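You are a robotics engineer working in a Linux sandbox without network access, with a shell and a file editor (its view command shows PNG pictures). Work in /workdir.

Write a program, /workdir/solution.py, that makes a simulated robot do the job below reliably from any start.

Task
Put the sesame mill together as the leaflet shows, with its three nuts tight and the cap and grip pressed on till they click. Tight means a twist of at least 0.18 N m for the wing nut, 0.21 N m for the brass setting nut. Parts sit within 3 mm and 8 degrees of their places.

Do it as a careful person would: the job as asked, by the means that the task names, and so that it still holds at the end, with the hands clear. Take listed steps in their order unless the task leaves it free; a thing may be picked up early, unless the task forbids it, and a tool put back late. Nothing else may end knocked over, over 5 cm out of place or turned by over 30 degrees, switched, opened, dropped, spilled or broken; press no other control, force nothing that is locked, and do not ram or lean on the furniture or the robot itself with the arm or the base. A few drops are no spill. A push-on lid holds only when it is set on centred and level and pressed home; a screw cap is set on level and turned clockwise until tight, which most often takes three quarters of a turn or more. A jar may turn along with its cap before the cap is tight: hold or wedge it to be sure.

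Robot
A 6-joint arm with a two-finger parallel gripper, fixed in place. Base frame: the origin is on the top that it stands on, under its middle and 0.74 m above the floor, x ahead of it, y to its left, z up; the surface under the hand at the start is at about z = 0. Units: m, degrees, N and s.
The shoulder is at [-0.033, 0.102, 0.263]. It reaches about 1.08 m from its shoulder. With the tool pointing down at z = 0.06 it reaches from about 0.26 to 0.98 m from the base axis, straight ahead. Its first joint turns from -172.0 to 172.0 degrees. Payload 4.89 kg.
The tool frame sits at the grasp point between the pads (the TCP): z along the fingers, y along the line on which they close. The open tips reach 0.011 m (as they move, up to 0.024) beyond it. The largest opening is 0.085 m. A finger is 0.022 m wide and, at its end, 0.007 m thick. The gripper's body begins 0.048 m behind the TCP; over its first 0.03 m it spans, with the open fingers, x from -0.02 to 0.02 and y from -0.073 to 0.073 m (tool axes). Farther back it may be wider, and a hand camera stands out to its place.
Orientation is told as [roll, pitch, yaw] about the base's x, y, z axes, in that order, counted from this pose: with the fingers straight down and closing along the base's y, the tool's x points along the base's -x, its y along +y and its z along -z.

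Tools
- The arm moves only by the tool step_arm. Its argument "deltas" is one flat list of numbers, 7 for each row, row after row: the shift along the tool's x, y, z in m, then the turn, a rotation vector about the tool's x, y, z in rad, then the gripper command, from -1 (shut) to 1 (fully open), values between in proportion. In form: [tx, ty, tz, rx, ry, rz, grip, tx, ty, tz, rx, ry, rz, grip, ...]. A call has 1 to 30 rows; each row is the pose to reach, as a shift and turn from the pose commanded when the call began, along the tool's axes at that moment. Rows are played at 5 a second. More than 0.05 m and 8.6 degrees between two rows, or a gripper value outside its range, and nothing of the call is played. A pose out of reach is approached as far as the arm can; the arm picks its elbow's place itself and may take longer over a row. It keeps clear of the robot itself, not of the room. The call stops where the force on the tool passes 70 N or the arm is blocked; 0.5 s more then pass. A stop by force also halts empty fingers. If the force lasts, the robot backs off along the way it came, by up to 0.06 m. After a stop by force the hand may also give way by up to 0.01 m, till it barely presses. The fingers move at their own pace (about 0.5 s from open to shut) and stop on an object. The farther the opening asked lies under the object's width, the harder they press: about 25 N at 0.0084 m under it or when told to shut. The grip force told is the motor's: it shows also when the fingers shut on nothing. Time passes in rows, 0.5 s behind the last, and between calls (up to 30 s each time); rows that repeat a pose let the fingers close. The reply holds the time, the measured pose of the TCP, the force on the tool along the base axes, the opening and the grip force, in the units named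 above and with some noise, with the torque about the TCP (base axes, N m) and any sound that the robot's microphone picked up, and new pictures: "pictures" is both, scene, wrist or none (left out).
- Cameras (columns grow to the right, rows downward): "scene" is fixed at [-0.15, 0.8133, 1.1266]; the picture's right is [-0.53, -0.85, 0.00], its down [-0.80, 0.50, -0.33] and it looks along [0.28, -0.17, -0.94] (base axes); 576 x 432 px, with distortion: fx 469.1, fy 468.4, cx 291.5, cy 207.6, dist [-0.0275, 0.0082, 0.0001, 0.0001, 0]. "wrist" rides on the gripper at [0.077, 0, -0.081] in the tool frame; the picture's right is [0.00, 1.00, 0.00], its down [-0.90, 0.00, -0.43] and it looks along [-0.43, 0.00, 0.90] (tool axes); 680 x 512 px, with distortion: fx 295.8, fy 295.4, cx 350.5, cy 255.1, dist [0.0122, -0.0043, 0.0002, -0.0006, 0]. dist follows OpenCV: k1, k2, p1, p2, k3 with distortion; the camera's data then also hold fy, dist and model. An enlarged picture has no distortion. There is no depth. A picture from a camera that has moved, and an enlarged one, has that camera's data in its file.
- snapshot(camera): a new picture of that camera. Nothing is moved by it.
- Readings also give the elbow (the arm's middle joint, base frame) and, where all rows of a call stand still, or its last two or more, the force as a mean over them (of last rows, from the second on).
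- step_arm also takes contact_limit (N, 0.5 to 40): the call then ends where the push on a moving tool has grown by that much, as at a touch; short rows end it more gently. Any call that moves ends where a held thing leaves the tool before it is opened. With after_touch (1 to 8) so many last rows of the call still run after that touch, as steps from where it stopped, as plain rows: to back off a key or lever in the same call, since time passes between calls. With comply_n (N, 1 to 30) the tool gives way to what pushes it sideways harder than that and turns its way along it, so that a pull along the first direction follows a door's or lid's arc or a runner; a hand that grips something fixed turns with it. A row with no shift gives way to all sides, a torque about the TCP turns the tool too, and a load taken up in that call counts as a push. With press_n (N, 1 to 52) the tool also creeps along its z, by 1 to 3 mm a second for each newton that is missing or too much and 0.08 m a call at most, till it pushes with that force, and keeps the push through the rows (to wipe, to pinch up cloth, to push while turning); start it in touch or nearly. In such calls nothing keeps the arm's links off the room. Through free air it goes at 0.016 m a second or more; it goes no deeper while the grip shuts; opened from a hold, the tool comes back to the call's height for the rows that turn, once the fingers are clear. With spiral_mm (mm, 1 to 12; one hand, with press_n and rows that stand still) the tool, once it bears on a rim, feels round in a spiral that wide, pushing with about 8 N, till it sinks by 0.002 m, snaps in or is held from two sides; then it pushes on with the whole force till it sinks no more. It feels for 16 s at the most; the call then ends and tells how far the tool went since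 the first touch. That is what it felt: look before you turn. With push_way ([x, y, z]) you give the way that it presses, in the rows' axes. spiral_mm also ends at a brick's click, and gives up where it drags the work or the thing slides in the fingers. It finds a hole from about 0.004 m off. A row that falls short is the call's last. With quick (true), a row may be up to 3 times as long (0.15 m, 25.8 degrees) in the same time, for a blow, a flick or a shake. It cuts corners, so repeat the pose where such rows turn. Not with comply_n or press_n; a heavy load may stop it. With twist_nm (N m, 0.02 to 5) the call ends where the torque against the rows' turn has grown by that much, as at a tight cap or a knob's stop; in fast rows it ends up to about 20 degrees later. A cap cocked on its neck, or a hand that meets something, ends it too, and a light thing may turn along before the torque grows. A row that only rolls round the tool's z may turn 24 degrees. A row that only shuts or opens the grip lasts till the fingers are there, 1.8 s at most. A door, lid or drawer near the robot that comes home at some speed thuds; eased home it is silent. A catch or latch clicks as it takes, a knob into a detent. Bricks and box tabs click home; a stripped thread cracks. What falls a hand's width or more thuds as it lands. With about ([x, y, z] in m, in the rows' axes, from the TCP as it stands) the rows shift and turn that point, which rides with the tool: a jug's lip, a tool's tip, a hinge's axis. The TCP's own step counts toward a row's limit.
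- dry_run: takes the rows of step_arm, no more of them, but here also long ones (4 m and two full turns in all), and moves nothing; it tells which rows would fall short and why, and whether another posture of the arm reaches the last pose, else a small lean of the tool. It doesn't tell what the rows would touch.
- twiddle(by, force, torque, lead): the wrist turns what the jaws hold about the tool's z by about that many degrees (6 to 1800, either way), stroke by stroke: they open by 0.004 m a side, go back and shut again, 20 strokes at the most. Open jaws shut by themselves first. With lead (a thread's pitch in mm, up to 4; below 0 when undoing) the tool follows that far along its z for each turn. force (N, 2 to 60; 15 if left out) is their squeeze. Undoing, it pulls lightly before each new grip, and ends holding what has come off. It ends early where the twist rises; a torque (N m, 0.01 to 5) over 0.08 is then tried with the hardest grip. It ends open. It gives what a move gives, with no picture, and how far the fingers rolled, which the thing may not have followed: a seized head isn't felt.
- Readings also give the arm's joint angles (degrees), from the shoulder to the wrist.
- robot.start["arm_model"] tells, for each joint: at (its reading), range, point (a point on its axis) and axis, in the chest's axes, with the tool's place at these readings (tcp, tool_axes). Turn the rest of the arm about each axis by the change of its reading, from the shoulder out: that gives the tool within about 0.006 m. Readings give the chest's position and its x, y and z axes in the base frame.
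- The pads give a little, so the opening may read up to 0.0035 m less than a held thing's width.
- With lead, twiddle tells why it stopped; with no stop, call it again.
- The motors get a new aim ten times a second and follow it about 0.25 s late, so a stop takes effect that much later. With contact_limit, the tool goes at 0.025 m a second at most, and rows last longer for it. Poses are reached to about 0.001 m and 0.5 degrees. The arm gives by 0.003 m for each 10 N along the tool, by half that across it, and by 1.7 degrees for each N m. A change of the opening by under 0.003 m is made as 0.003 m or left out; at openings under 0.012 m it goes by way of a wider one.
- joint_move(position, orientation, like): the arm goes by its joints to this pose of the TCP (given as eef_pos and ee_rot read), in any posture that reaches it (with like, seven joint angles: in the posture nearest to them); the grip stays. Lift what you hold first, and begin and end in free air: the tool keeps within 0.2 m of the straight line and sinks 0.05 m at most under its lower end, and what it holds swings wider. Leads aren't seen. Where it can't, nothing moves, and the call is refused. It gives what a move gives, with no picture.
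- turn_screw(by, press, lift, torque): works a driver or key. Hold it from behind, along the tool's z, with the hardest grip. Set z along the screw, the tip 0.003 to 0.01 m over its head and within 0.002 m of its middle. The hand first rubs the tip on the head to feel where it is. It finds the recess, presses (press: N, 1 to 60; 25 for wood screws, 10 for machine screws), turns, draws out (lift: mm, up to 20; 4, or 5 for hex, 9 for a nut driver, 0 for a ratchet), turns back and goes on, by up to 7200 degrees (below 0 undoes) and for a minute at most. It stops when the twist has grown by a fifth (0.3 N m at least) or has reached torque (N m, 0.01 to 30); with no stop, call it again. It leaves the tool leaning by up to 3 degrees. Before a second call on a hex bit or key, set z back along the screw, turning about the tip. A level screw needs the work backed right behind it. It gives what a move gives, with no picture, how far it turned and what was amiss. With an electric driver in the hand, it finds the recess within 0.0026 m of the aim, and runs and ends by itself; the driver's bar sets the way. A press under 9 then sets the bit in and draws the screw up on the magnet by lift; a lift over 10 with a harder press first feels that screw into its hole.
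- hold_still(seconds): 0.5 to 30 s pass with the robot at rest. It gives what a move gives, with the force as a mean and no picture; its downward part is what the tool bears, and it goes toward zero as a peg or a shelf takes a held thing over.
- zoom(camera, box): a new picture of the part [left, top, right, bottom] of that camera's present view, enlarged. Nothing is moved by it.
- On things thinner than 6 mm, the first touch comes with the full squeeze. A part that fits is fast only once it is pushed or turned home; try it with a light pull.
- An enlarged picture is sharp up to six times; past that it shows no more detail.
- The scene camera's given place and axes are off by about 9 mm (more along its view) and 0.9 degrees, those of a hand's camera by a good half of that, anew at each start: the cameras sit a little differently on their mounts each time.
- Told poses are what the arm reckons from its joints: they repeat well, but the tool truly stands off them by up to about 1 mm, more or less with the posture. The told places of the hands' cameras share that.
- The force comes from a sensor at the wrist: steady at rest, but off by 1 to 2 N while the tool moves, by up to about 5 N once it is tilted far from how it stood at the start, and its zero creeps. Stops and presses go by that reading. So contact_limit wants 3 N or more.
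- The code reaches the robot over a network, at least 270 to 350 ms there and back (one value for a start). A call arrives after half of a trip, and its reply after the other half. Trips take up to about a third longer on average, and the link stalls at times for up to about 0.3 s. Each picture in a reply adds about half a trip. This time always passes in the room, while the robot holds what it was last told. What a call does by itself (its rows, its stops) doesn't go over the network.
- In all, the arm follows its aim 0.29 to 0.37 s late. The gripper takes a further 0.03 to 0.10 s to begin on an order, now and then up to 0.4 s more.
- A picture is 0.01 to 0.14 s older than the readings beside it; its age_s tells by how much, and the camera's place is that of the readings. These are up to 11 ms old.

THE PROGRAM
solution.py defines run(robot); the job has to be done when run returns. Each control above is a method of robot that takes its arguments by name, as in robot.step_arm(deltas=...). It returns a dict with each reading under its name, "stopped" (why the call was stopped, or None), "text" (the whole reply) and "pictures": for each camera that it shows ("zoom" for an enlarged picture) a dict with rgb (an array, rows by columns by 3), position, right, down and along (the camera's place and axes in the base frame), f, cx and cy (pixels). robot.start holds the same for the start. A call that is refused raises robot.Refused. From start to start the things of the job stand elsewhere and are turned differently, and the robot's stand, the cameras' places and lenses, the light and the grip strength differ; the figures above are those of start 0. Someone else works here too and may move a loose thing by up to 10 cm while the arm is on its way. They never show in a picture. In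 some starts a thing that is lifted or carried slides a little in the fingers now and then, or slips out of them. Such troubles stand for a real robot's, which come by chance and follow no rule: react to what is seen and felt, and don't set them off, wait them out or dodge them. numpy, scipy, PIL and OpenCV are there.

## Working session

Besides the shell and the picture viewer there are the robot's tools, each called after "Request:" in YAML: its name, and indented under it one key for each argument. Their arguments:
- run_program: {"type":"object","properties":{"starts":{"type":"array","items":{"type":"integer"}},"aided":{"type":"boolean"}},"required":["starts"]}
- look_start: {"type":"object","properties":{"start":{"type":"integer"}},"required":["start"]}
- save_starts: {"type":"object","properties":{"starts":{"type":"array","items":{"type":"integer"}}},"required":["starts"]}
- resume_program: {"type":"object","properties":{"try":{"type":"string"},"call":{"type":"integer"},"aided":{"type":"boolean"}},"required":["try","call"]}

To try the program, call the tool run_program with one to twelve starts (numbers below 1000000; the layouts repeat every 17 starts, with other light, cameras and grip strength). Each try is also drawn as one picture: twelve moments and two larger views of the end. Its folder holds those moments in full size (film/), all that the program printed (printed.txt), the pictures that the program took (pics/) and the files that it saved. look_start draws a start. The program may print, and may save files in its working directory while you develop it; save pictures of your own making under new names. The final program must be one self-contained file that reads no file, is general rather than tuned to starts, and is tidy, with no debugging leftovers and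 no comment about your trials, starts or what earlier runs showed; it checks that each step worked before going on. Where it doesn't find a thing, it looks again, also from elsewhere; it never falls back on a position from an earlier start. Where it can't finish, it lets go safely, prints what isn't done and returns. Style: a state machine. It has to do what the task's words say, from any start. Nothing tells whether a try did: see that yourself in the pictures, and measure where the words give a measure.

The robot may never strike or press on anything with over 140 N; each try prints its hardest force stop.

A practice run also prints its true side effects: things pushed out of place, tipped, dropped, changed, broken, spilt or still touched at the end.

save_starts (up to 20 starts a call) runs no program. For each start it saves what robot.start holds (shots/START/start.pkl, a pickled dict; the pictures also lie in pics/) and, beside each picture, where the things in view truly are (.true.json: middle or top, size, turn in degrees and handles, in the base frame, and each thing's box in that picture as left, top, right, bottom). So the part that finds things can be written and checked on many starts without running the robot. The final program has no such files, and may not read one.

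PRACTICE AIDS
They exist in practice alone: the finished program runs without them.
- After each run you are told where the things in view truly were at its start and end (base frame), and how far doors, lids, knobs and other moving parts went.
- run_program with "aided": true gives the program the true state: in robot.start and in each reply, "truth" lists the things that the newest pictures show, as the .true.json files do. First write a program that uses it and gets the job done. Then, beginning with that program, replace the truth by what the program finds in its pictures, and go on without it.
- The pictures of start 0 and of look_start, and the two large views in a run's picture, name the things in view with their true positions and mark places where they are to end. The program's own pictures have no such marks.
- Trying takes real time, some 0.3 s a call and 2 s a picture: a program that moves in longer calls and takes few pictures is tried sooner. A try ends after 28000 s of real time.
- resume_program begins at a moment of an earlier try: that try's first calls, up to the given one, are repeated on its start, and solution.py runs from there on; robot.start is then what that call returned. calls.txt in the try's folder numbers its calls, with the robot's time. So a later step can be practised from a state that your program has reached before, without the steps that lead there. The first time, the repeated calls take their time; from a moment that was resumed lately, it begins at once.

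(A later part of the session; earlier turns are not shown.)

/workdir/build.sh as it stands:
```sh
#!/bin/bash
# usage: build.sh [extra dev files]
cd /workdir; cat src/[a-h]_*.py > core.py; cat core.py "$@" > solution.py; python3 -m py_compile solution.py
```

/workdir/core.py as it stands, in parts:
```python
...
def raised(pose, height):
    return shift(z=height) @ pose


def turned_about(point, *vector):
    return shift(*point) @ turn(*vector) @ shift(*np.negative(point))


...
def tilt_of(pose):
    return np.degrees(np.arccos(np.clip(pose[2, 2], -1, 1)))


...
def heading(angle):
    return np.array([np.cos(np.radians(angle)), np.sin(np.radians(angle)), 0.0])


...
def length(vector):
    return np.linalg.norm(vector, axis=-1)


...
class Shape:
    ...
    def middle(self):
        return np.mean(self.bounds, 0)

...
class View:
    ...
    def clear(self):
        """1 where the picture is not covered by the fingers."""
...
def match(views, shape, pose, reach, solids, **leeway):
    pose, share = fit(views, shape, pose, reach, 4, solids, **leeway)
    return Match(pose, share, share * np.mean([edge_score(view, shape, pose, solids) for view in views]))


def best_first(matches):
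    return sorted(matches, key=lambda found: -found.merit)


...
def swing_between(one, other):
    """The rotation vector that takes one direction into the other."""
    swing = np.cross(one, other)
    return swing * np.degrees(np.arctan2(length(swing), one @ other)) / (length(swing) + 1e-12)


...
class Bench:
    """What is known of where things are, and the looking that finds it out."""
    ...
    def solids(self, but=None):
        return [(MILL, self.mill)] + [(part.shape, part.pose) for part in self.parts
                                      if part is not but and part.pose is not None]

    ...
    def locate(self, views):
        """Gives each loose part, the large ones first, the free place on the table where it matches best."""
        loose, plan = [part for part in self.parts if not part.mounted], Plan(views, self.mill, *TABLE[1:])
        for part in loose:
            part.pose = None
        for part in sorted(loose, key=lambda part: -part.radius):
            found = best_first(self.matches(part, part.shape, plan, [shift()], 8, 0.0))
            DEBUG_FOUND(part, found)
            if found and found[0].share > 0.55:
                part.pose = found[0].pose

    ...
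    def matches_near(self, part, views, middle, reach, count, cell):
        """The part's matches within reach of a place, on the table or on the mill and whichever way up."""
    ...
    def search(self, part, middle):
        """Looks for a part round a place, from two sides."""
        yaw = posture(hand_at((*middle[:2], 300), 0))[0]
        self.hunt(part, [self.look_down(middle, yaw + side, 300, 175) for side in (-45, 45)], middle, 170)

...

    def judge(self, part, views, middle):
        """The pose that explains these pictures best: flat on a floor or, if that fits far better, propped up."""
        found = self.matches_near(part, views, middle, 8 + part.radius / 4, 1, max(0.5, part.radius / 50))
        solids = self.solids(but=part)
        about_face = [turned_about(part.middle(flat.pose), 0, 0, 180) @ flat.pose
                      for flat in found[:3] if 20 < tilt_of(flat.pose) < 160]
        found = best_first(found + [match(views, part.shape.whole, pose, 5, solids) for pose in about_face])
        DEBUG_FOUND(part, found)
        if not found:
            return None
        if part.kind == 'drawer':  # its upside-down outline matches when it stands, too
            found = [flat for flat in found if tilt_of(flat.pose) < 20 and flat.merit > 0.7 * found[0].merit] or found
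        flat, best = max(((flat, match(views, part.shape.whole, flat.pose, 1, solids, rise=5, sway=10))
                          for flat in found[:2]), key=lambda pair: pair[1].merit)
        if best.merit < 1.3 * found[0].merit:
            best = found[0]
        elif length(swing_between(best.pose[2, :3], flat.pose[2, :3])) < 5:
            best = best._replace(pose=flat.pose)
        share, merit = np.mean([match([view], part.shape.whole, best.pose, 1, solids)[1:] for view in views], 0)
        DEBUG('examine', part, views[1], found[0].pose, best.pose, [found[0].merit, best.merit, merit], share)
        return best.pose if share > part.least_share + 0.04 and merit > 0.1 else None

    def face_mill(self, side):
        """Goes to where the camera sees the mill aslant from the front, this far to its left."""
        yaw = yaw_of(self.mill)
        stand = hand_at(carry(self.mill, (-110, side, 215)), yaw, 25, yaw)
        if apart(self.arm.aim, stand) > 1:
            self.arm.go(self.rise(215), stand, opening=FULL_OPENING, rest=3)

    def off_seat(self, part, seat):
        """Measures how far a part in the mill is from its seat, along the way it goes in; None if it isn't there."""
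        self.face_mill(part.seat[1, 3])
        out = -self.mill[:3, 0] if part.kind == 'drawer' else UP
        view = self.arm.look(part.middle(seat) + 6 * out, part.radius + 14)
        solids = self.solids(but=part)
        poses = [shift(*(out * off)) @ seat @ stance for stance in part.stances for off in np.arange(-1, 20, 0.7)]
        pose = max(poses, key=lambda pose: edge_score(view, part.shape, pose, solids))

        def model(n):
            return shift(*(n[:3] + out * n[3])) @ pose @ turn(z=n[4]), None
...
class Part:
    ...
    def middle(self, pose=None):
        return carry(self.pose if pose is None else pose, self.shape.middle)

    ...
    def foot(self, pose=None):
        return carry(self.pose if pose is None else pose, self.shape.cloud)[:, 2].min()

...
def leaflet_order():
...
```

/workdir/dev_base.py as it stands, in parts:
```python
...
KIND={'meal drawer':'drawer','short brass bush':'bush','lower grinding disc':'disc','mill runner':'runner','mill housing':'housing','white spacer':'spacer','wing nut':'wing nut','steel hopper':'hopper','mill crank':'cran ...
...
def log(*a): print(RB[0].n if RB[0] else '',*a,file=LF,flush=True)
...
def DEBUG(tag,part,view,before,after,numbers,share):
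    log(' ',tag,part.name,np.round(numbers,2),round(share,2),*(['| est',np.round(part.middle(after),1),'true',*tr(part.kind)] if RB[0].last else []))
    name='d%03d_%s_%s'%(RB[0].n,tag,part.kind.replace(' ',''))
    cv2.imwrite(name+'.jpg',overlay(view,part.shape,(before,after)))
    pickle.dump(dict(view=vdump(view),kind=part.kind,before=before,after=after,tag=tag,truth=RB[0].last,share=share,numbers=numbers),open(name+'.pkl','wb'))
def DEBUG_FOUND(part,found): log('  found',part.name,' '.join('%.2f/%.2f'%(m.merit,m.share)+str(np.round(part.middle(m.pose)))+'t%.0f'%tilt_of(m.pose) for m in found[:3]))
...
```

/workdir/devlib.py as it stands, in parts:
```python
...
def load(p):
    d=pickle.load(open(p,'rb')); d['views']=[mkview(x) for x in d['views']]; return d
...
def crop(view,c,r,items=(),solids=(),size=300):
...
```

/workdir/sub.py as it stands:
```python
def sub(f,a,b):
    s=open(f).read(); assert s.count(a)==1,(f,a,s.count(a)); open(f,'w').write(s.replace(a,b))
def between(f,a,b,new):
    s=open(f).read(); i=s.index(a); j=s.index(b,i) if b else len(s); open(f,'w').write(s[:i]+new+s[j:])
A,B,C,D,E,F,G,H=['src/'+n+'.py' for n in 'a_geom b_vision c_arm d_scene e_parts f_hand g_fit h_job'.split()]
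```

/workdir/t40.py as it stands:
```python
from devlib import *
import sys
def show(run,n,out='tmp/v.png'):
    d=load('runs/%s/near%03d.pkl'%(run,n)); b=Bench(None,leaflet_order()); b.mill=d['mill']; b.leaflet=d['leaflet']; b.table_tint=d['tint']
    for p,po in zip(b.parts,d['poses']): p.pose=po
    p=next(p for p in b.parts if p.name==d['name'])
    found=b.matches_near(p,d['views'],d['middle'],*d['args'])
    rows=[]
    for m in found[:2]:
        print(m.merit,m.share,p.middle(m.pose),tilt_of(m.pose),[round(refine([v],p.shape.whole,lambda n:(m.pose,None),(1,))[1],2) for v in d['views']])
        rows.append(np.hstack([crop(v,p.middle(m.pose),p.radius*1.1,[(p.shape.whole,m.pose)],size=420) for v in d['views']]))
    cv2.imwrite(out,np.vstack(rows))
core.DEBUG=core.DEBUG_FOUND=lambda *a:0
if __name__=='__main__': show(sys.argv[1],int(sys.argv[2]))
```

Request:
run_program:
  starts: [4,5,6,7,9,10,11,12,14,15]
  aided: true

```text
start 4: the program ran to its end; ended at 1154 s after 420 calls; force stops 0; side effects: none; picture: runs/039_start4/film.png
truly, at the start (base frame, m): meal drawer middle [0.322, 0.489, 0.017], turned -108.0 degrees; short brass bush middle [0.067, 0.678, 0.007], turned -90.0 degrees; lower grinding disc middle [0.101, 0.906, 0.006], turned -76.0 degrees; mill runner middle [0.138, 0.795, 0.033], turned -73.0 degrees; mill housing middle [0.219, 0.954, 0.022], turned -71.0 degrees; white spacer middle [0.079, 0.22, 0.006], turned -56.0 degrees; white spacer middle [0.394, 0.284, 0.006], turned -96.0 degrees; steel hopper middle [0.277, 0.722, 0.016], turned -88.0 degrees; mill crank middle [0.386, 0.37, 0.012], turned -93.0 degrees; blue collar middle [0.272, 0.319, 0.004], turned -128.0 degrees; wing nut middle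 [0.331, 0.397, 0.01], turned -118.0 degrees; wing nut middle [0.318, 0.335, 0.01], turned -89.0 degrees; crank grip middle [0.212, 0.425, 0.018], turned -98.0 degrees; brass setting nut middle [0.071, 0.58, 0.007], turned -77.0 degrees; axle cap middle [0.256, 0.384, 0.008], turned -77.0 degrees
truly, at the end (base frame, m): meal drawer middle [0.322, 0.489, 0.017], turned -108.0 degrees; short brass bush middle [0.067, 0.678, 0.007], turned -90.0 degrees; lower grinding disc middle [0.101, 0.906, 0.006], turned -76.0 degrees; mill runner middle [0.14, 0.77, 0.033], turned -90.0 degrees; mill housing middle [0.219, 0.954, 0.022], turned -71.0 degrees; steel hopper middle [-0.009, 0.402, 0.016], turned 64.0 degrees; crank grip middle [0.14, 0.441, 0.018], turned 13.0 degrees; brass setting nut middle [0.29, 0.8, 0.007], turned -60.0 degrees; mill leaflet middle [0.54, 0.638, 0.133], turned -95.0 degrees

start 5: the program ran to its end; ended at 2730 s after 884 calls; force stops 0; side effects: none; picture: runs/039_start5/film.png
truly, at the start (base frame, m): meal drawer middle [0.344, 0.494, 0.017], turned -112.0 degrees; short brass bush middle [0.083, 0.743, 0.007], turned -121.0 degrees; lower grinding disc middle [0.155, 0.863, 0.006], turned -58.0 degrees; mill runner middle [0.07, 0.829, 0.033], turned -82.0 degrees; mill housing middle [0.28, 0.937, 0.022], turned -64.0 degrees; white spacer middle [0.216, 0.236, 0.006], turned -76.0 degrees; white spacer middle [0.411, 0.251, 0.006], turned -97.0 degrees; steel hopper middle [0.369, 0.681, 0.016], turned -75.0 degrees; mill crank middle [0.267, 0.355, 0.012], turned -92.0 degrees; blue collar middle [0.08, 0.355, 0.004], turned -61.0 degrees; wing nut middle [0.098, 0.425, 0.01], turned -79.0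 degrees; wing nut middle [0.323, 0.401, 0.01], turned -87.0 degrees; crank grip middle [0.188, 0.505, 0.018], turned -67.0 degrees; brass setting nut middle [0.12, 0.491, 0.007], turned -113.0 degrees; axle cap middle [0.177, 0.374, 0.008], turned -93.0 degrees; mill leaflet middle [0.55, 0.578, 0.133], turned -91.0 degrees
truly, at the end (base frame, m): meal drawer middle [0.344, 0.494, 0.017], turned -112.0 degrees; short brass bush middle [0.097, 0.766, 0.007], turned -82.0 degrees; lower grinding disc middle [0.155, 0.863, 0.006], turned -58.0 degrees; mill runner middle [0.124, 0.774, 0.041], turned 107.0 degrees; mill housing middle [0.181, 0.412, 0.022], turned 98.0 degrees; white spacer middle [0.216, 0.236, 0.006], turned -76.0 degrees; white spacer middle [0.411, 0.251, 0.006], turned -97.0 degrees; steel hopper middle [0.369, 0.681, 0.016], turned -75.0 degrees; mill crank middle [0.267, 0.355, 0.012], turned -92.0 degrees; blue collar middle [0.08, 0.355, 0.004], turned -61.0 degrees; wing nut middle [0.096, 0.429, 0.01], turned -80.0 degrees; wing nut middle [0.127, 0.337, 0.01], turned -7.0 degrees; crank grip middle [0.188, 0.505, 0.018], turned -67.0 degrees; brass setting nut middle [0.05, 0.5, 0.007], turned -168.0 degrees; axle cap middle [0.23, 0.77, 0.008], turned 107.0 degrees

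start 6: the program ran to its end; ended at 1270 s after 459 calls; force stops 0; side effects: none; picture: runs/039_start6/film.png
truly, at the start (base frame, m): meal drawer middle [0.208, 0.484, 0.017], turned -77.0 degrees; short brass bush middle [0.253, 0.755, 0.007], turned -89.0 degrees; lower grinding disc middle [0.111, 0.894, 0.006], turned -81.0 degrees; mill runner middle [0.081, 0.77, 0.033], turned -68.0 degrees; mill housing middle [0.272, 0.919, 0.022], turned -100.0 degrees; white spacer middle [0.343, 0.261, 0.006], turned -60.0 degrees; white spacer middle [0.232, 0.325, 0.006], turned -67.0 degrees; steel hopper middle [0.368, 0.686, 0.016], turned -102.0 degrees; mill crank middle [0.386, 0.419, 0.012], turned -124.0 degrees; blue collar middle [0.061, 0.351, 0.004], turned -61.0 degrees; wing nut middle [0.3, 0.381, 0.01], turned -77.0 degrees; wing nut middle [0.104, 0.296, 0.01], turned -90.0 degrees; crank grip middle [0.112, 0.394, 0.018], turned -110.0 degrees; brass setting nut middle [0.104, 0.51, 0.007], turned -112.0 degrees; axle cap middle [0.21, 0.275, 0.008], turned -118.0 degrees; mill leaflet middle [0.547, 0.523, 0.133], turned -92.0 degrees
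truly, at the end (base frame, m): meal drawer middle [0.234, 0.317, 0.017], turned -148.0 degrees; short brass bush middle [0.253, 0.755, 0.007], turned -89.0 degrees; lower grinding disc middle [0.111, 0.894, 0.006], turned -81.0 degrees; mill runner middle [0.081, 0.77, 0.033], turned -68.0 degrees; mill housing middle [0.272, 0.919, 0.022], turned -100.0 degrees; white spacer middle [0.343, 0.261, 0.006], turned -60.0 degrees; white spacer middle [0.211, 0.29, 0.006], turned -57.0 degrees; steel hopper middle [0.154, 0.428, 0.016], turned -105.0 degrees; mill crank middle [0.386, 0.419, 0.012], turned -124.0 degrees; blue collar middle [0.039, 0.354, 0.004], turned 60.0 degrees; wing nut middle [0.049, 0.439, 0.01], turned 2.0 degrees; wing nut middle [0.104, 0.296, 0.01], turned -90.0 degrees; crank grip middle [0.107, 0.39, 0.018], turned -109.0 degrees; brass setting nut middle [0.079, 0.5, 0.007], turned -52.0 degrees; axle cap middle [0.209, 0.274, 0.008], turned -117.0 degrees; thumb nut middle [0.143, 0.126, 0.009], turned 180.0 degrees

start 7: the program ran to its end; ended at 1221 s after 437 calls; force stops 0; side effects: none; picture: runs/039_start7/film.png
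truly, at the start (base frame, m): meal drawer middle [0.253, 0.438, 0.017], turned -85.0 degrees; short brass bush middle [0.111, 0.643, 0.007], turned -86.0 degrees; lower grinding disc middle [0.187, 0.91, 0.006], turned -94.0 degrees; mill runner middle [0.102, 0.816, 0.033], turned -76.0 degrees; mill housing middle [0.338, 0.942, 0.022], turned -66.0 degrees; white spacer middle [0.125, 0.372, 0.006], turned -52.0 degrees; white spacer middle [0.374, 0.37, 0.006], turned -94.0 degrees; steel hopper middle [0.262, 0.767, 0.016], turned -87.0 degrees; mill crank middle [0.354, 0.456, 0.012], turned -97.0 degrees; blue collar middle [0.25, 0.291, 0.004], turned -79.0 degrees; wing nut middle [0.234, 0.353, 0.01], turned -109.0 degrees; wing nut middle [0.074, 0.353, 0.01], turned -60.0 degrees; crank grip middle [0.086, 0.419, 0.018], turned -73.0 degrees; brass setting nut middle [0.147, 0.484, 0.007], turned -115.0 degrees; axle cap middle [0.039, 0.411, 0.008], turned -74.0 degrees
truly, at the end (base frame, m): meal drawer middle [0.253, 0.438, 0.017], turned -85.0 degrees; short brass bush middle [0.111, 0.643, 0.007], turned -86.0 degrees; lower grinding disc middle [0.2, 0.8, 0.006], turned -90.0 degrees; mill runner middle [0.05, 0.77, 0.033], turned -30.0 degrees; mill housing middle [0.338, 0.942, 0.022], turned -66.0 degrees; white spacer middle [0.125, 0.372, 0.006], turned -52.0 degrees; white spacer middle [0.374, 0.37, 0.006], turned -94.0 degrees; steel hopper middle [0.119, 0.306, 0.016], turned 121.0 degrees; mill crank middle [0.354, 0.456, 0.012], turned -97.0 degrees; blue collar middle [0.25, 0.291, 0.004], turned -79.0 degrees; wing nut middle [0.234, 0.353, 0.01], turned -109.0 degrees; wing nut middle [0.023, 0.319, 0.01], turned -13.0 degrees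; crank grip middle [0.086, 0.419, 0.018], turned -73.0 degrees; brass setting nut middle [0.147, 0.484, 0.007], turned -115.0 degrees; axle cap middle [0.05, 0.53, 0.008], turned -49.0 degrees; mill leaflet middle [0.538, 0.646, 0.133], turned -97.0 degrees

start 9: the program ran to its end; ended at 1164 s after 393 calls; force stops 0; side effects: none; picture: runs/039_start9/film.png
truly, at the start (base frame, m): meal drawer middle [0.297, 0.447, 0.017], turned -94.0 degrees; short brass bush middle [0.051, 0.668, 0.007], turned -129.0 degrees; lower grinding disc middle [0.168, 0.794, 0.006], turned -101.0 degrees; mill runner middle [0.058, 0.801, 0.033], turned -93.0 degrees; mill housing middle [0.28, 0.955, 0.022], turned -77.0 degrees; white spacer middle [0.247, 0.288, 0.006], turned -111.0 degrees; white spacer middle [0.228, 0.225, 0.006], turned -68.0 degrees; steel hopper middle [0.278, 0.765, 0.016], turned -82.0 degrees; mill crank middle [0.304, 0.352, 0.012], turned -76.0 degrees; blue collar middle [0.238, 0.349, 0.004], turned -61.0 degrees; wing nut middle [0.093, 0.479, 0.01], turned -100.0 degrees; wing nut middle [0.096, 0.424, 0.01], turned -78.0 degrees; crank grip middle [0.137, 0.511, 0.018], turned -108.0 degrees; brass setting nut middle [0.081, 0.576, 0.007], turned -88.0 degrees; axle cap middle [0.203, 0.4, 0.008], turned -113.0 degrees
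truly, at the end (base frame, m): meal drawer middle [0.17, 0.41, 0.017], turned -90.0 degrees; short brass bush middle [0.051, 0.668, 0.007], turned -129.0 degrees; lower grinding disc middle [0.168, 0.794, 0.006], turned -101.0 degrees; mill runner middle [0.058, 0.801, 0.033], turned -93.0 degrees; mill housing middle [0.28, 0.955, 0.022], turned -77.0 degrees; steel hopper middle [0.308, 0.833, 0.016], turned 50.0 degrees; mill crank middle [0.304, 0.352, 0.012], turned -76.0 degrees; blue collar middle [0.246, 0.351, 0.004], turned -64.0 degrees; wing nut middle [0.093, 0.479, 0.01], turned -100.0 degrees; wing nut middle [0.05, 0.38, 0.01], turned -180.0 degrees; crank grip middle [0.05, 0.321, 0.018], turned -15.0 degrees; brass setting nut middle [0.081, 0.576, 0.007], turned -88.0 degrees; axle cap middle [0.139, 0.32, 0.008], turned 96.0 degrees

start 10: the program ran to its end; ended at 971 s after 351 calls; force stops 0; side effects: none; picture: runs/039_start10/film.png
truly, at the start (base frame, m): meal drawer middle [0.26, 0.48, 0.017], turned -126.0 degrees; short brass bush middle [0.187, 0.674, 0.007], turned -58.0 degrees; lower grinding disc middle [0.154, 0.909, 0.006], turned -71.0 degrees; mill runner middle [0.057, 0.783, 0.033], turned -79.0 degrees; mill housing middle [0.359, 0.93, 0.022], turned -98.0 degrees; white spacer middle [0.147, 0.228, 0.006], turned -113.0 degrees; white spacer middle [0.362, 0.236, 0.006], turned -128.0 degrees; steel hopper middle [0.364, 0.649, 0.016], turned -59.0 degrees; mill crank middle [0.352, 0.311, 0.012], turned -91.0 degrees; blue collar middle [0.168, 0.386, 0.004], turned -55.0 degrees; wing nut middle [0.302, 0.344, 0.01], turned -116.0 degrees; wing nut middle [0.186, 0.307, 0.01],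 turned -83.0 degrees; crank grip middle [0.102, 0.355, 0.018], turned -85.0 degrees; brass setting nut middle [0.153, 0.511, 0.007], turned -69.0 degrees; axle cap middle [0.033, 0.422, 0.008], turned -82.0 degrees; mill leaflet middle [0.55, 0.641, 0.133], turned -88.0 degrees
truly, at the end (base frame, m): meal drawer middle [0.26, 0.48, 0.017], turned -126.0 degrees; short brass bush middle [0.05, 0.68, 0.007], turned -60.0 degrees; lower grinding disc middle [0.154, 0.909, 0.006], turned -71.0 degrees; mill runner middle [0.051, 0.799, 0.033], turned 30.0 degrees; mill housing middle [0.359, 0.93, 0.022], turned -98.0 degrees; white spacer middle [0.362, 0.236, 0.006], turned -128.0 degrees; steel hopper middle [0.05, 0.492, 0.016], turned 21.0 degrees; mill crank middle [0.352, 0.311, 0.012], turned -91.0 degrees; brass setting nut middle [0.23, 0.8, 0.007], turned -120.0 degrees; axle cap middle [0.033, 0.422, 0.008], turned -82.0 degrees

start 11: the program ran to its end; ended at 1026 s after 350 calls; force stops 0; side effects: none; picture: runs/039_start11/film.png
truly, at the start (base frame, m): meal drawer middle [0.26, 0.453, 0.017], turned -94.0 degrees; short brass bush middle [0.174, 0.787, 0.007], turned -81.0 degrees; lower grinding disc middle [0.064, 0.907, 0.006], turned -117.0 degrees; mill runner middle [0.061, 0.798, 0.033], turned -111.0 degrees; mill housing middle [0.188, 0.922, 0.022], turned -97.0 degrees; white spacer middle [0.207, 0.308, 0.006], turned -80.0 degrees; white spacer middle [0.405, 0.277, 0.006], turned -64.0 degrees; steel hopper middle [0.28, 0.736, 0.016], turned -123.0 degrees; mill crank middle [0.358, 0.44, 0.012], turned -96.0 degrees; blue collar middle [0.016, 0.372, 0.004], turned -105.0 degrees; wing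 nut middle [0.255, 0.337, 0.01], turned -120.0 degrees; wing nut middle [0.297, 0.375, 0.01], turned -100.0 degrees; crank grip middle [0.184, 0.387, 0.018], turned -105.0 degrees; brass setting nut middle [0.175, 0.524, 0.007], turned -107.0 degrees; axle cap middle [0.102, 0.384, 0.008], turned -60.0 degrees
truly, at the end (base frame, m): meal drawer middle [0.26, 0.453, 0.017], turned -94.0 degrees; short brass bush middle [0.174, 0.787, 0.007], turned -81.0 degrees; lower grinding disc middle [0.064, 0.907, 0.006], turned -117.0 degrees; mill runner middle [0.05, 0.74, 0.033], turned -30.0 degrees; mill housing middle [0.188, 0.922, 0.022], turned -97.0 degrees; white spacer middle [0.207, 0.308, 0.006], turned -80.0 degrees; white spacer middle [0.405, 0.277, 0.006], turned -64.0 degrees; steel hopper middle [0.274, 0.748, 0.016], turned -81.0 degrees; mill crank middle [0.141, 0.318, 0.012], turned -59.0 degrees; blue collar middle [0.04, 0.31, 0.004], turned 66.0 degrees; wing nut middle [0.255, 0.337, 0.01], turned -120.0 degrees; wing nut middle [0.05, 0.47, 0.01], turned -180.0 degrees; crank grip middle [0.178, 0.42, 0.013], turned -156.0 degrees; brass setting nut middle [0.175, 0.524, 0.007], turned -107.0 degrees; axle cap middle [0.102, 0.384, 0.008], turned -60.0 degrees; mill leaflet middle [0.527, 0.713, 0.133], turned -93.0 degrees

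start 12: the program ran to its end; ended at 1593 s after 496 calls; force stops 0; side effects: none; picture: runs/039_start12/film.png
truly, at the start (base frame, m): meal drawer middle [0.33, 0.43, 0.017], turned -103.0 degrees; short brass bush middle [0.139, 0.73, 0.007], turned -87.0 degrees; lower grinding disc middle [0.077, 0.929, 0.006], turned -81.0 degrees; mill runner middle [0.074, 0.731, 0.033], turned -71.0 degrees; mill housing middle [0.216, 0.911, 0.022], turned -109.0 degrees; white spacer middle [0.156, 0.214, 0.006], turned -52.0 degrees; white spacer middle [0.247, 0.21, 0.006], turned -56.0 degrees; steel hopper middle [0.238, 0.721, 0.016], turned -70.0 degrees; mill crank middle [0.348, 0.309, 0.012], turned -83.0 degrees; blue collar middle [0.088, 0.386, 0.004], turned -66.0 degrees; wing nut middle [0.196, 0.45, 0.01], turned -124.0 degrees; wing nut middle [0.104, 0.315, 0.01], turned -90.0 degrees; crank grip middle [0.232, 0.358, 0.018], turned -75.0 degrees; brass setting nut middle [0.109, 0.482, 0.007], turned -113.0 degrees; axle cap middle [0.024, 0.342, 0.008], turned -76.0 degrees
truly, at the end (base frame, m): meal drawer middle [0.262, 0.44, 0.021], turned -90.0 degrees; short brass bush middle [0.139, 0.73, 0.007], turned -87.0 degrees; lower grinding disc middle [0.141, 0.47, 0.006], turned -90.0 degrees; mill runner middle [0.074, 0.731, 0.033], turned -71.0 degrees; mill housing middle [0.139, 0.829, 0.022], turned -90.0 degrees; white spacer middle [0.156, 0.214, 0.006], turned -52.0 degrees; white spacer middle [0.247, 0.21, 0.006], turned -56.0 degrees; steel hopper middle [0.238, 0.721, 0.016], turned -70.0 degrees; mill crank middle [0.348, 0.309, 0.012], turned -83.0 degrees; blue collar middle [0.088, 0.386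, 0.004], turned -66.0 degrees; wing nut middle [0.206, 0.44, 0.007], turned -130.0 degrees; wing nut middle [0.14, 0.32, 0.01], turned -179.0 degrees; crank grip middle [0.228, 0.352, 0.018], turned -85.0 degrees; brass setting nut middle [0.05, 0.5, 0.007], turned 99.0 degrees; axle cap middle [0.024, 0.342, 0.008], turned -76.0 degrees; mill leaflet middle [0.468, 0.706, 0.133], turned -83.0 degrees

start 14: the program ran to its end; ended at 1005 s after 351 calls; force stops 0; side effects: none; picture: runs/039_start14/film.png
truly, at the start (base frame, m): meal drawer middle [0.253, 0.438, 0.017], turned -99.0 degrees; short brass bush middle [0.159, 0.674, 0.007], turned -83.0 degrees; lower grinding disc middle [0.151, 0.863, 0.006], turned -91.0 degrees; mill runner middle [0.045, 0.725, 0.033], turned -92.0 degrees; mill housing middle [0.259, 0.96, 0.022], turned -81.0 degrees; white spacer middle [0.226, 0.275, 0.006], turned -98.0 degrees; white spacer middle [0.322, 0.211, 0.006], turned -121.0 degrees; steel hopper middle [0.239, 0.746, 0.016], turned -74.0 degrees; mill crank middle [0.296, 0.338, 0.012], turned -90.0 degrees; blue collar middle [0.149, 0.382, 0.004], turned -106.0 degrees; wing nut middle [0.105, 0.364, 0.01], turned -107.0 degrees; wing nut middle [0.178, 0.32, 0.01], turned -89.0 degrees; crank grip middle [0.104, 0.461, 0.018], turned -128.0 degrees; brass setting nut middle [0.1, 0.532, 0.007], turned -82.0 degrees; axle cap middle [0.016, 0.395, 0.008], turned -126.0 degrees
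truly, at the end (base frame, m): meal drawer middle [0.253, 0.438, 0.017], turned -99.0 degrees; short brass bush middle [0.159, 0.674, 0.007], turned -83.0 degrees; lower grinding disc middle [0.139, 0.83, 0.006], turned -90.0 degrees; mill runner middle [0.045, 0.725, 0.033], turned -92.0 degrees; mill housing middle [0.259, 0.96, 0.022], turned -81.0 degrees; steel hopper middle [0.145, 0.417, 0.016], turned -142.0 degrees; blue collar middle [0.149, 0.372, 0.004], turned -113.0 degrees; wing nut middle [0.08, 0.32, 0.01], turned -1.0 degrees; wing nut middle [0.178, 0.32, 0.01], turned -89.0 degrees; crank grip middle [0.079, 0.439, 0.018], turned -29.0 degrees; brass setting nut middle [0.1, 0.532, 0.007], turned -82.0 degrees; axle cap middle [0.016, 0.395, 0.008], turned -126.0 degrees; mill leaflet middle [0.489, 0.638, 0.133], turned -103.0 degrees

start 15: the program ran to its end; ended at 1340 s after 458 calls; force stops 0; side effects: none; picture: runs/039_start15/film.png
truly, at the start (base frame, m): meal drawer middle [0.241, 0.491, 0.017], turned -90.0 degrees; short brass bush middle [0.07, 0.613, 0.007], turned -60.0 degrees; lower grinding disc middle [0.109, 0.81, 0.006], turned -83.0 degrees; mill runner middle [0.092, 0.681, 0.033], turned -84.0 degrees; mill housing middle [0.306, 0.925, 0.022], turned -104.0 degrees; white spacer middle [0.08, 0.344, 0.006], turned -101.0 degrees; white spacer middle [0.37, 0.238, 0.006], turned -105.0 degrees; steel hopper middle [0.302, 0.747, 0.016], turned -69.0 degrees; mill crank middle [0.256, 0.32, 0.012], turned -79.0 degrees; blue collar middle [0.166, 0.367, 0.004], turned -100.0 degrees; wing nut middle [0.329, 0.462, 0.01], turned -101.0 degrees; wing nut middle [0.34, 0.314, 0.01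], turned -85.0 degrees; crank grip middle [0.043, 0.515, 0.018], turned -62.0 degrees; brass setting nut middle [0.141, 0.509, 0.007], turned -100.0 degrees; axle cap middle [0.122, 0.384, 0.008], turned -122.0 degrees; forming tube middle [0.303, 0.052, 0.017], turned -90.0 degrees
truly, at the end (base frame, m): meal drawer middle [0.248, 0.497, 0.017], turned -93.0 degrees; short brass bush middle [0.07, 0.613, 0.007], turned -60.0 degrees; lower grinding disc middle [0.109, 0.81, 0.006], turned -83.0 degrees; mill runner middle [0.092, 0.681, 0.033], turned -84.0 degrees; mill housing middle [0.053, 0.407, 0.042], turned -87.0 degrees; white spacer middle [0.08, 0.344, 0.006], turned -101.0 degrees; white spacer middle [0.169, 0.74, 0.006], turned 91.0 degrees; steel hopper middle [0.302, 0.747, 0.016], turned -69.0 degrees; mill crank middle [0.256, 0.321, 0.012], turned -79.0 degrees; blue collar middle [0.158, 0.37, 0.004], turned -99.0 degrees; wing nut middle [0.29, 0.41, 0.01], turned 179.0 degrees; crank grip middle [0.051, 0.47, 0.018], turned -156.0 degrees; brass setting nut middle [0.14, 0.44, 0.007], turned -60.0 degrees; axle cap middle [0.125, 0.383, 0.008], turned -123.0 degrees; thumb nut middle [0.143, 0.126, 0.009], turned -180.0 degrees; thumb nut middle [0.223, 0.126, 0.009], turned -180.0 degrees
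```

```bash
cd /workdir; grep RESULT runs/039_*/log.txt | sed 's/runs.039_//; s/.log.txt//' | awk '{printf "%s; ", $0} END {print ""}' | sed 's/ RESULT//g'; grep -h SETBACK runs/039_*/log.txt | awk '{$1="";print}' | sort | uniq -c
```

```text
start10:115 first wing nut from t90 steps 4; start10:182 brass setting nut from t90 steps 4; start10:235 hopper from t0 steps 0; start10:284 brass bush from t90 steps 4; start10:343 runner from t110 steps 4; start11:113 first wing nut from t120 steps 7; start11:173 runner from t110 steps 4; start11:225 blue collar from t0 steps 0; start11:294 crank from t90 steps 4; start11:350 hopper from t0 steps 0; start12:139 first wing nut from t90 steps 7; start12:198 brass setting nut from t90 steps 4; start12:296 housing from t180 steps 11; start12:357 lower disc from t90 steps 4; start12:488 drawer from t180 steps 8; start14:113 first wing nut from t90 steps 4; start14:174 crank grip from t83 steps 4; start14:236 crank from t90 steps 4; start14:292 hopper from t0 steps 0; start14:343 lower disc from t90 steps 4; start15:97 first wing nut from t90 steps 4; start15:204 crank grip from t180 steps 7; start15:264 first spacer from t90 steps 4; start15:344 brass setting nut from t90 steps 4; start15:450 housing from t180 steps 10; start4:117 first wing nut from t90 steps 8; start4:172 hopper from t0 steps 0; start4:272 crank grip from t162 steps 7; start4:353 brass setting nut from t90 steps 4; start4:412 runner from t110 steps 4; start5:83 first wing nut from t0 steps 0; start5:175 axle cap from t139 steps 10; start5:278 brass setting nut from t90 steps 11; start5:380 housing from t180 steps 10; start5:880 runner from t110 steps None; start6:187 first wing nut from t90 steps 7; start6:304 brass setting nut from t180 steps 7; start6:373 drawer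 from t0 steps 0; start6:417 blue collar from t0 steps 0; start6:459 hopper from t0 steps 0; start7:83 first wing nut from t0 steps 0; start7:136 runner from t110 steps 4; start7:281 axle cap from t139 steps 13; start7:336 hopper from t0 steps 0; start7:429 lower disc from t180 steps 7; start9:91 first wing nut from t90 steps 4; start9:145 hopper from t0 steps 0; start9:195 axle cap from t90 steps 4; start9:278 drawer from t90 steps 4; start9:385 crank grip from t180 steps 7; 
      1  SETBACK it is no longer where it was
      5  SETBACK it is not between the pads
     10  SETBACK it is not to be seen
      2  SETBACK the arm was stopped on its way: stopped in row 4: the held thing left the tool; the commanded pose is now the measured one
      1  SETBACK the arm was stopped on its way: stopped in row 6: the held thing left the tool; the commanded pose is now the measured one
      1  SETBACK the arm was stopped on its way: stopped in row 8: the held thing left the tool; the commanded pose is now the measured one
      1  SETBACK the fingers met something beside it
```

```bash
cd /workdir && sed -n '/CASE runner/,$p' runs/039_start5/log.txt | grep -v "found \(housing\|drawer\|hopper\|crank\|lower\|first\|second\|blue\|axle\|brass\)" | cut -c1-190 | head -48
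```

```text
383 CASE runner
383 STATE set_aside runner t=1088
384   SHIFT runner from t0 w20 c1.6 pick-30,0 put70,0 tilt100 fall7
395 STATE find runner t=1125
399   found runner 0.41/0.80[ 53. 710.  19.]t110 0.10/0.42[ 54. 703.  19.]t110 0.03/0.22[ 72. 688.  19.]t110
405   found runner 0.26/0.59[ 53. 710.  19.]t110 0.01/0.16[ 58. 713.  19.]t110
405   examine runner [0.26 0.26 0.3 ] 0.67 | est [ 52.6 710.1  19. ] true [ 52 710  19] t111 y-87.0 z[-0.029, 0.066]
405 STATE take runner t=1151
405 STATE set_aside runner t=1151
406   SHIFT runner from t110 w20 c2.4 pick60,-0 put-50,0 tilt0 fall-0
412     > step_arm heard: thud
412     > step_arm stopped in row 6: the held thing left the tool; the commanded pose is now the measured one
412   SETBACK the arm was stopped on its way: stopped in row 6: the held thing left the tool; the commanded pose is now the measured one
412 STATE recover runner t=1174
416 STATE find runner t=1179
420   found runner 0.37/0.78[ 92. 719.  19.]t110 0.10/0.41[ 90. 714.  19.]t110 0.05/0.39[ 87. 729.  34.]t0
426   found runner 0.23/0.57[ 91. 720.  19.]t110 0.01/0.16[ 98. 721.  34.]t0 0.01/0.13[ 96. 721.  19.]t110
426   examine runner [0.23 0.31 0.29] 0.66 | est [ 91.3 719.7  19. ] true [ 90 720  19] t111 y-88.0 z[-0.029, 0.066]
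426 STATE take runner t=1207
426 STATE set_aside runner t=1207
427   SHIFT runner from t110 w20 c4.2 pick50,0 put-60,0 tilt0 fall0
439 STATE find runner t=1250
444   found runner 0.14/0.43[118. 771.  34.]t0 0.11/0.41[306. 665.  19.]t110 0.07/0.36[134. 778.  34.]t0
450   found runner 0.05/0.25[116. 770.  34.]t0
450   examine runner [0.05 0.05 0.05] 0.26 | est [116.  770.   33.5] true [124 774  41] t21 y107.0 z[-0.001, 0.083]
457   found runner 0.01/0.16[288. 642.  73.]t110 0.01/0.13[294. 640.  73.]t110
457   examine runner [0.01 0.01 0.01] 0.16 | est [288.3 641.9  73. ] true [124 774  41] t21 y107.0 z[-0.001, 0.083]
459   seated runner [ -0.03   0.02   0.37 -31.34] 0.07 | est [250.5 599.4 100.9] true [124 774  41] t21 y107.0 z[-0.001, 0.083]
475   found runner 0.23/0.61[155. 862.  34.]t0 0.10/0.35[117. 770.  34.]t0 0.04/0.25[265. 375.  33.]t0
475   found runner 0.24/0.60[155. 862.  34.]t0 0.10/0.35[117. 770.  34.]t0 0.03/0.37[134. 861.  34.]t0
482   found runner 0.12/0.40[155. 863.  34.]t0
482   examine runner [0.12 0.12 0.13] 0.42 | est [155.3 862.6  33.5] true [124 774  41] t21 y107.0 z[-0.001, 0.083]
482   SETBACK it is not to be seen
482 STATE recover runner t=1398
486 STATE find runner t=1407
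490   found runner 0.23/0.61[156. 862.  34.]t0 0.14/0.43[118. 771.  34.]t0 0.11/0.43[306. 664.  19.]t110
496   found runner 0.13/0.42[156. 862.  34.]t0
496   examine runner [0.13 0.13 0.13] 0.42 | est [155.5 862.4  33.5] true [124 774  41] t21 y107.0 z[-0.001, 0.083]
503   found runner 0.05/0.24[116. 770.  34.]t0
503   examine runner [0.05 0.05 0.05] 0.23 | est [116.  769.8  33.5] true [124 774  41] t21 y107.0 z[-0.001, 0.083]
510   found runner 0.01/0.17[288. 641.  73.]t110 0.01/0.12[294. 641.  73.]t110
510   examine runner [0.01 0.01 0.01] 0.17 | est [288.5 640.7  73. ] true [124 774  41] t21 y107.0 z[-0.001, 0.083]
512   seated runner [  0.02  -0.05  -0.22 -31.45] 0.07 | est [250.5 599.3 100.3] true [124 774  41] t21 y107.0 z[-0.001, 0.083]
528   found runner 0.22/0.60[155. 862.  34.]t0 0.08/0.37[116. 770.  34.]t0 0.07/0.32[120. 770.  34.]t0
528   found runner 0.23/0.58[156. 862.  34.]t0 0.08/0.33[119. 770.  34.]t0 0.03/0.37[137. 857.  34.]t0
534   found runner 0.12/0.41[156. 862.  34.]t0
534   examine runner [0.12 0.12 0.13] 0.43 | est [155.5 862.4  33.5] true [124 774  41] t21 y107.0 z[-0.001, 0.083]
534   SETBACK it is not to be seen
```

```bash
cd /workdir && python3 - <<'EOF'
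import glob,re
res={}
for f in glob.glob('runs/03[0489]_*/log.txt'):
    seen=set()
    for l in open(f):
        m=re.match(r'(\d+)\s+found (\D+?) (\d\.\d\d)/(\d\.\d\d)',l)
        if m and m[2] not in seen and int(m[1])<80: seen.add(m[2]); res.setdefault(m[2],[]).append((float(m[3]),float(m[4])))
for k,v in res.items(): print(k,len(v),sorted(v)[:3])
EOF
cat > t48.py <<'EOF'
from t40 import *
import time
def setup(run,n):
    d=load('runs/%s/near%03d.pkl'%(run,n)); b=Bench(None,leaflet_order()); b.mill=d['mill']; b.leaflet=d['leaflet']; b.table_tint=d['tint']
    for p,po in zip(b.parts,d['poses']): p.pose=po
    return d,b,next(p for p in b.parts if p.name==d['name'])
if __name__=='__main__':
  for n in (450,503,482):
    d,b,p=setup('039_start5',n); flat=b.matches_near(p,d['views'],d['middle'],*d['args'])[0].pose; solids=b.solids(but=p); t0=time.time(); out=[]
    for tilt,toward in product((12,24),range(0,360,45)):
        pose=turned_about(p.middle(flat),*(heading(toward)*tilt))@flat; pose=raised(pose,p.foot(flat)-p.foot(pose))
        out.append(match(d['views'],p.shape.whole,pose,12,solids,rise=5,sway=10))
    print(n,time.time()-t0,[(round(float(m.merit),2),round(float(m.share),2),p.middle(m.pose).round(),round(tilt_of(m.pose))) for m in best_first(out)[:3]])
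    if n==450: m=best_first(out)[0]; cv2.imwrite('tmp/v.png',np.hstack([crop(v,p.middle(m.pose),p.radius*1.1,[(p.shape.whole,m.pose)],size=420) for v in d['views']]))
EOF
OMP_NUM_THREADS=1 python3 t48.py
```

```text
housing 45 [(0.54, 0.74), (0.57, 0.74), (0.59, 0.79)]
drawer 45 [(0.45, 0.63), (0.5, 0.68), (0.51, 0.67)]
hopper 45 [(0.52, 0.65), (0.54, 0.69), (0.57, 0.72)]
runner 45 [(0.56, 0.74), (0.59, 0.75), (0.59, 0.78)]
crank 45 [(0.5, 0.66), (0.5, 0.67), (0.5, 0.68)]
lower disc 45 [(0.53, 0.75), (0.55, 0.77), (0.55, 0.79)]
crank grip 45 [(0.41, 0.66), (0.41, 0.76), (0.41, 0.77)]
brass setting nut 45 [(0.63, 0.82), (0.63, 0.82), (0.64, 0.8)]
first wing nut 45 [(0.34, 0.6), (0.44, 0.67), (0.44, 0.71)]
second wing nut 45 [(0.29, 0.56), (0.34, 0.69), (0.36, 0.62)]
blue collar 45 [(0.5, 0.59), (0.58, 0.69), (0.7, 0.79)]
axle cap 45 [(0.46, 0.66), (0.52, 0.68), (0.54, 0.71)]
brass bush 45 [(0.56, 0.75), (0.58, 0.83), (0.59, 0.76)]
first spacer 45 [(0.52, 0.7), (0.54, 0.69), (0.54, 0.71)]
second spacer 45 [(0.47, 0.63), (0.48, 0.65), (0.5, 0.65)]
450 20.094470024108887 [(0.25, 0.51, array([125., 773.,  41.]), 21), (0.19, 0.41, array([124., 775.,  41.]), 20), (0.12, 0.39, array([123., 772.,  42.]), 15)]
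503 18.453336477279663 [(0.25, 0.51, array([125., 773.,  40.]), 22), (0.2, 0.43, array([124., 774.,  41.]), 20), (0.13, 0.39, array([123., 772.,  42.]), 15)]
482 17.899550199508667 [(0.09, 0.34, array([151., 862.,  33.]), 9), (0.09, 0.35, array([151., 860.,  33.]), 10), (0.07, 0.32, array([159., 860.,  34.]), 11)]
```

View /workdir/tmp/v.png

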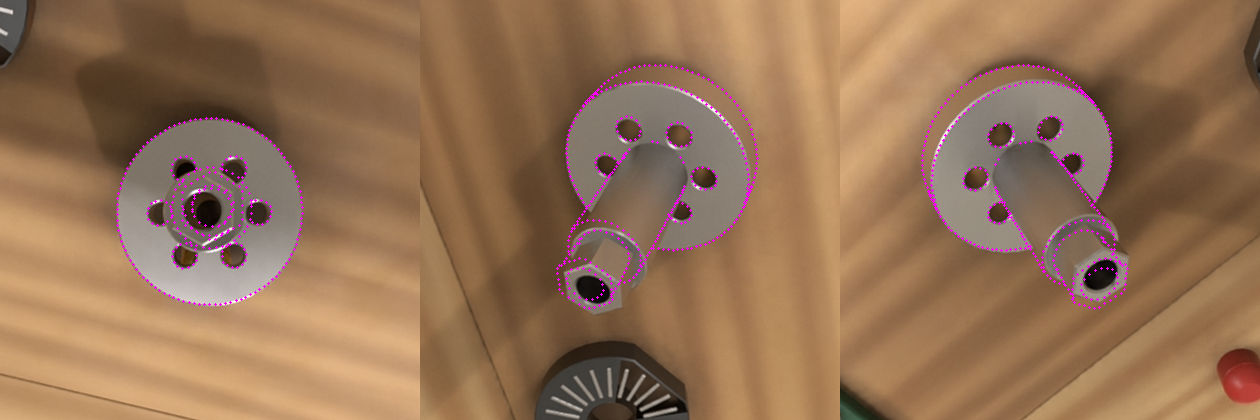

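```bash
cd /workdir && python3 - <<'EOF'
from sub import *
between(D,"    def judge(self, part, views, middle):","    def face_mill",'''    def judge(self, part, views, middle):
        """The first likely pose that each of these pictures bears out; None if there is none."""
        solids = self.solids(but=part)
        for pose, least_merit in self.likely_poses(part, views, middle):
            share, merit = np.mean([match([view], part.shape.whole, pose, 1, solids)[1:] for view in views], 0)
            DEBUG('examine', part, views[1], pose, pose, [least_merit, merit], share)
            if share > part.least_share + 0.04 and merit > least_merit:
                return pose
        return None

    def likely_poses(self, part, views, middle):
        """How the part may lie here, each with the merit that it has to show: about flat, else propped on a thing."""
        shape, solids = part.shape.whole, self.solids(but=part)

        def tilting(pose, reach):
            return match(views, shape, pose, reach, solids, rise=5, sway=10)

        found = self.matches_near(part, views, middle, 8 + part.radius / 4, 1, max(0.5, part.radius / 50))
        about_face = [turned_about(part.middle(flat.pose), 0, 0, 180) @ flat.pose
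                      for flat in found[:3] if 20 < tilt_of(flat.pose) < 160]
        found = best_first(found + [match(views, shape, pose, 5, solids) for pose in about_face])
        DEBUG_FOUND(part, found)
        if not found:
            return
        if part.kind == 'drawer':  # its upside-down outline matches when it stands, too
            found = [flat for flat in found if tilt_of(flat.pose) < 20 and flat.merit > 0.7 * found[0].merit] or found
        flat, best = max(((flat, tilting(flat.pose, 1)) for flat in found[:2]), key=lambda pair: pair[1].merit)
        if best.merit < 1.3 * found[0].merit:
            best = found[0]
        elif length(swing_between(best.pose[2, :3], flat.pose[2, :3])) < 5:
            best = flat
        yield best.pose, 0.1
        if best.share > 0.2:
            leaning = [turned_about(part.middle(flat.pose), *(heading(toward) * tilt)) @ flat.pose
                       for tilt, toward in product((12, 24), range(0, 360, 45))]
            leaning = [tilting(raised(pose, part.foot(flat.pose) - part.foot(pose)), 12) for pose in leaning]
            yield tilting(best_first(leaning)[0].pose, 2).pose, 0.22

''')
sub(D,"if found and found[0].share > 0.55:","if found and found[0].share > 0.55 and found[0].merit > 0.26:")
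EOF
./build.sh dev_base.py; cat > t49.py <<'EOF'
"""examines that were turned down: what the propped search makes of them"""
from t48 import *
import glob,re
got=[]
core.DEBUG=lambda tag,part,view,before,after,numbers,share: got.append((after,numbers,share))
fs=sorted(glob.glob('runs/03[0-9]_*/d*_examine_*.pkl')); seen=set(); todo=[]
for f in fs:
    e=pickle.load(open(f,'rb')); run=f.split('/')[1]; n=int(re.search(r'/d(\d+)_',f)[1])
    key=(run,e['kind'],*np.round(e['after'][:2,3]/25))
    if e['truth'] and key not in seen and (e['share']<.53 or max(e['numbers'])<.1): seen.add(key); todo.append((run,n,e))
for run,n,e in todo[int(sys.argv[1])::2]:
    try: d,b,p=setup(run,n)
    except FileNotFoundError: continue
    got.clear(); pose=b.judge(p,d['views'],d['middle']); mid=d['middle'] if not got else p.middle(got[-1][0])
    ts=[t for t in e['truth'] if KIND.get(t['name'])==p.kind and length((np.array(t['centre'])*1000-mid)[:2])<30]
    print(run,n,p.kind,'none' if pose is None else 't%.0f'%tilt_of(pose),['%.2f/%.2f'%(g[2],g[1][-1]) for g in got],'true',['t%d off %.1f'%(t['tilt'],length((np.array(t['centre'])*1000-mid)[:2])) for t in ts],flush=True)
EOF
export OMP_NUM_THREADS=1; (timeout 570 python3 t49.py 0 >tmp/o0 & timeout 570 python3 t49.py 1 >tmp/o1; wait); cat tmp/o0 tmp/o1 | sort -k3,3
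```

```text
034_start117 100 bush none ['0.43/0.09', '0.58/0.15'] true []
034_start117 107 bush none ['0.47/0.11', '0.42/0.07'] true []
034_start117 114 bush none ['0.19/0.02', '0.37/0.10'] true []
034_start117 139 bush none ['0.35/0.06', '0.33/0.08'] true []
038_start0 206 crank t90 ['0.59/0.27'] true ['t90 off 1.1']
038_start6 376 crank t90 ['0.66/0.30'] true ['t90 off 1.0']
038_start6 399 crank t90 ['0.65/0.28'] true ['t90 off 1.1']
039_start11 265 crank t90 ['0.52/0.24'] true ['t90 off 0.8']
038_start1 327 disc t90 ['0.75/0.38'] true ['t90 off 0.4']
030_start0 74 drawer t0 ['0.60/0.35'] true ['t0 off 1.2']
039_start12 395 drawer none ['0.18/0.02'] true []
039_start12 402 drawer none ['0.31/0.06', '0.42/0.15'] true []
039_start12 409 drawer none ['0.26/0.05', '0.34/0.09'] true []
039_start12 434 drawer none ['0.35/0.13', '0.34/0.08'] true []
039_start12 441 drawer t180 ['0.42/0.11'] true ['t46 off 4.4']
038_start4 326 grip t83 ['0.57/0.14'] true ['t83 off 1.1']
038_start7 197 grip none ['0.31/0.03', '0.41/0.07'] true []
037_start113 487 nut none ['0.00/0.00'] true []
037_start113 494 nut t80 ['0.29/0.12', '0.66/0.31'] true []
037_start113 543 nut t68 ['0.26/0.10', '0.60/0.29'] true []
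037_start113 550 nut none ['0.00/0.00'] true []
038_start11 244 nut none ['0.31/0.04', '0.26/0.04'] true []
038_start11 376 nut none [] true []
038_start11 397 nut none [] true []
038_start11 435 nut none ['0.05/0.01'] true []
038_start11 442 nut none ['0.29/0.05', '0.32/0.06'] true []
038_start7 616 nut none ['0.27/0.03', '0.59/0.19'] true []
038_start7 725 nut none ['0.52/0.08', '0.62/0.13'] true []
038_start6 1007 runner t0 ['0.71/0.46'] true ['t0 off 1.3']
038_start6 540 runner none ['0.29/0.01', '0.29/0.01'] true []
039_start5 450 runner t20 ['0.26/0.05', '0.62/0.38'] true ['t21 off 0.7']
039_start5 457 runner none ['0.16/0.01'] true []
039_start5 482 runner none ['0.42/0.13', '0.36/0.11'] true []
039_start5 496 runner none ['0.42/0.13', '0.38/0.11'] true []
039_start5 862 runner none ['0.13/0.01'] true []
034_start119 194 wing nut none ['0.27/0.02', '0.26/0.03'] true []
034_start119 215 wing nut none ['0.30/0.04', '0.43/0.07'] true []
034_start119 320 wing nut none ['0.23/0.02', '0.44/0.06'] true []
036_start119 222 wing nut none ['0.22/0.03', '0.32/0.04'] true []
038_start11 168 wing nut none ['0.33/0.06', '0.41/0.08'] true []
038_start11 216 wing nut none ['0.27/0.04', '0.30/0.04'] true []
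038_start11 96 wing nut none ['0.35/0.05', '0.37/0.06'] true []
038_start13 101 wing nut t180 ['0.87/0.32'] true ['t180 off 0.1']
038_start13 108 wing nut none ['0.53/0.04', '0.53/0.06'] true []
```

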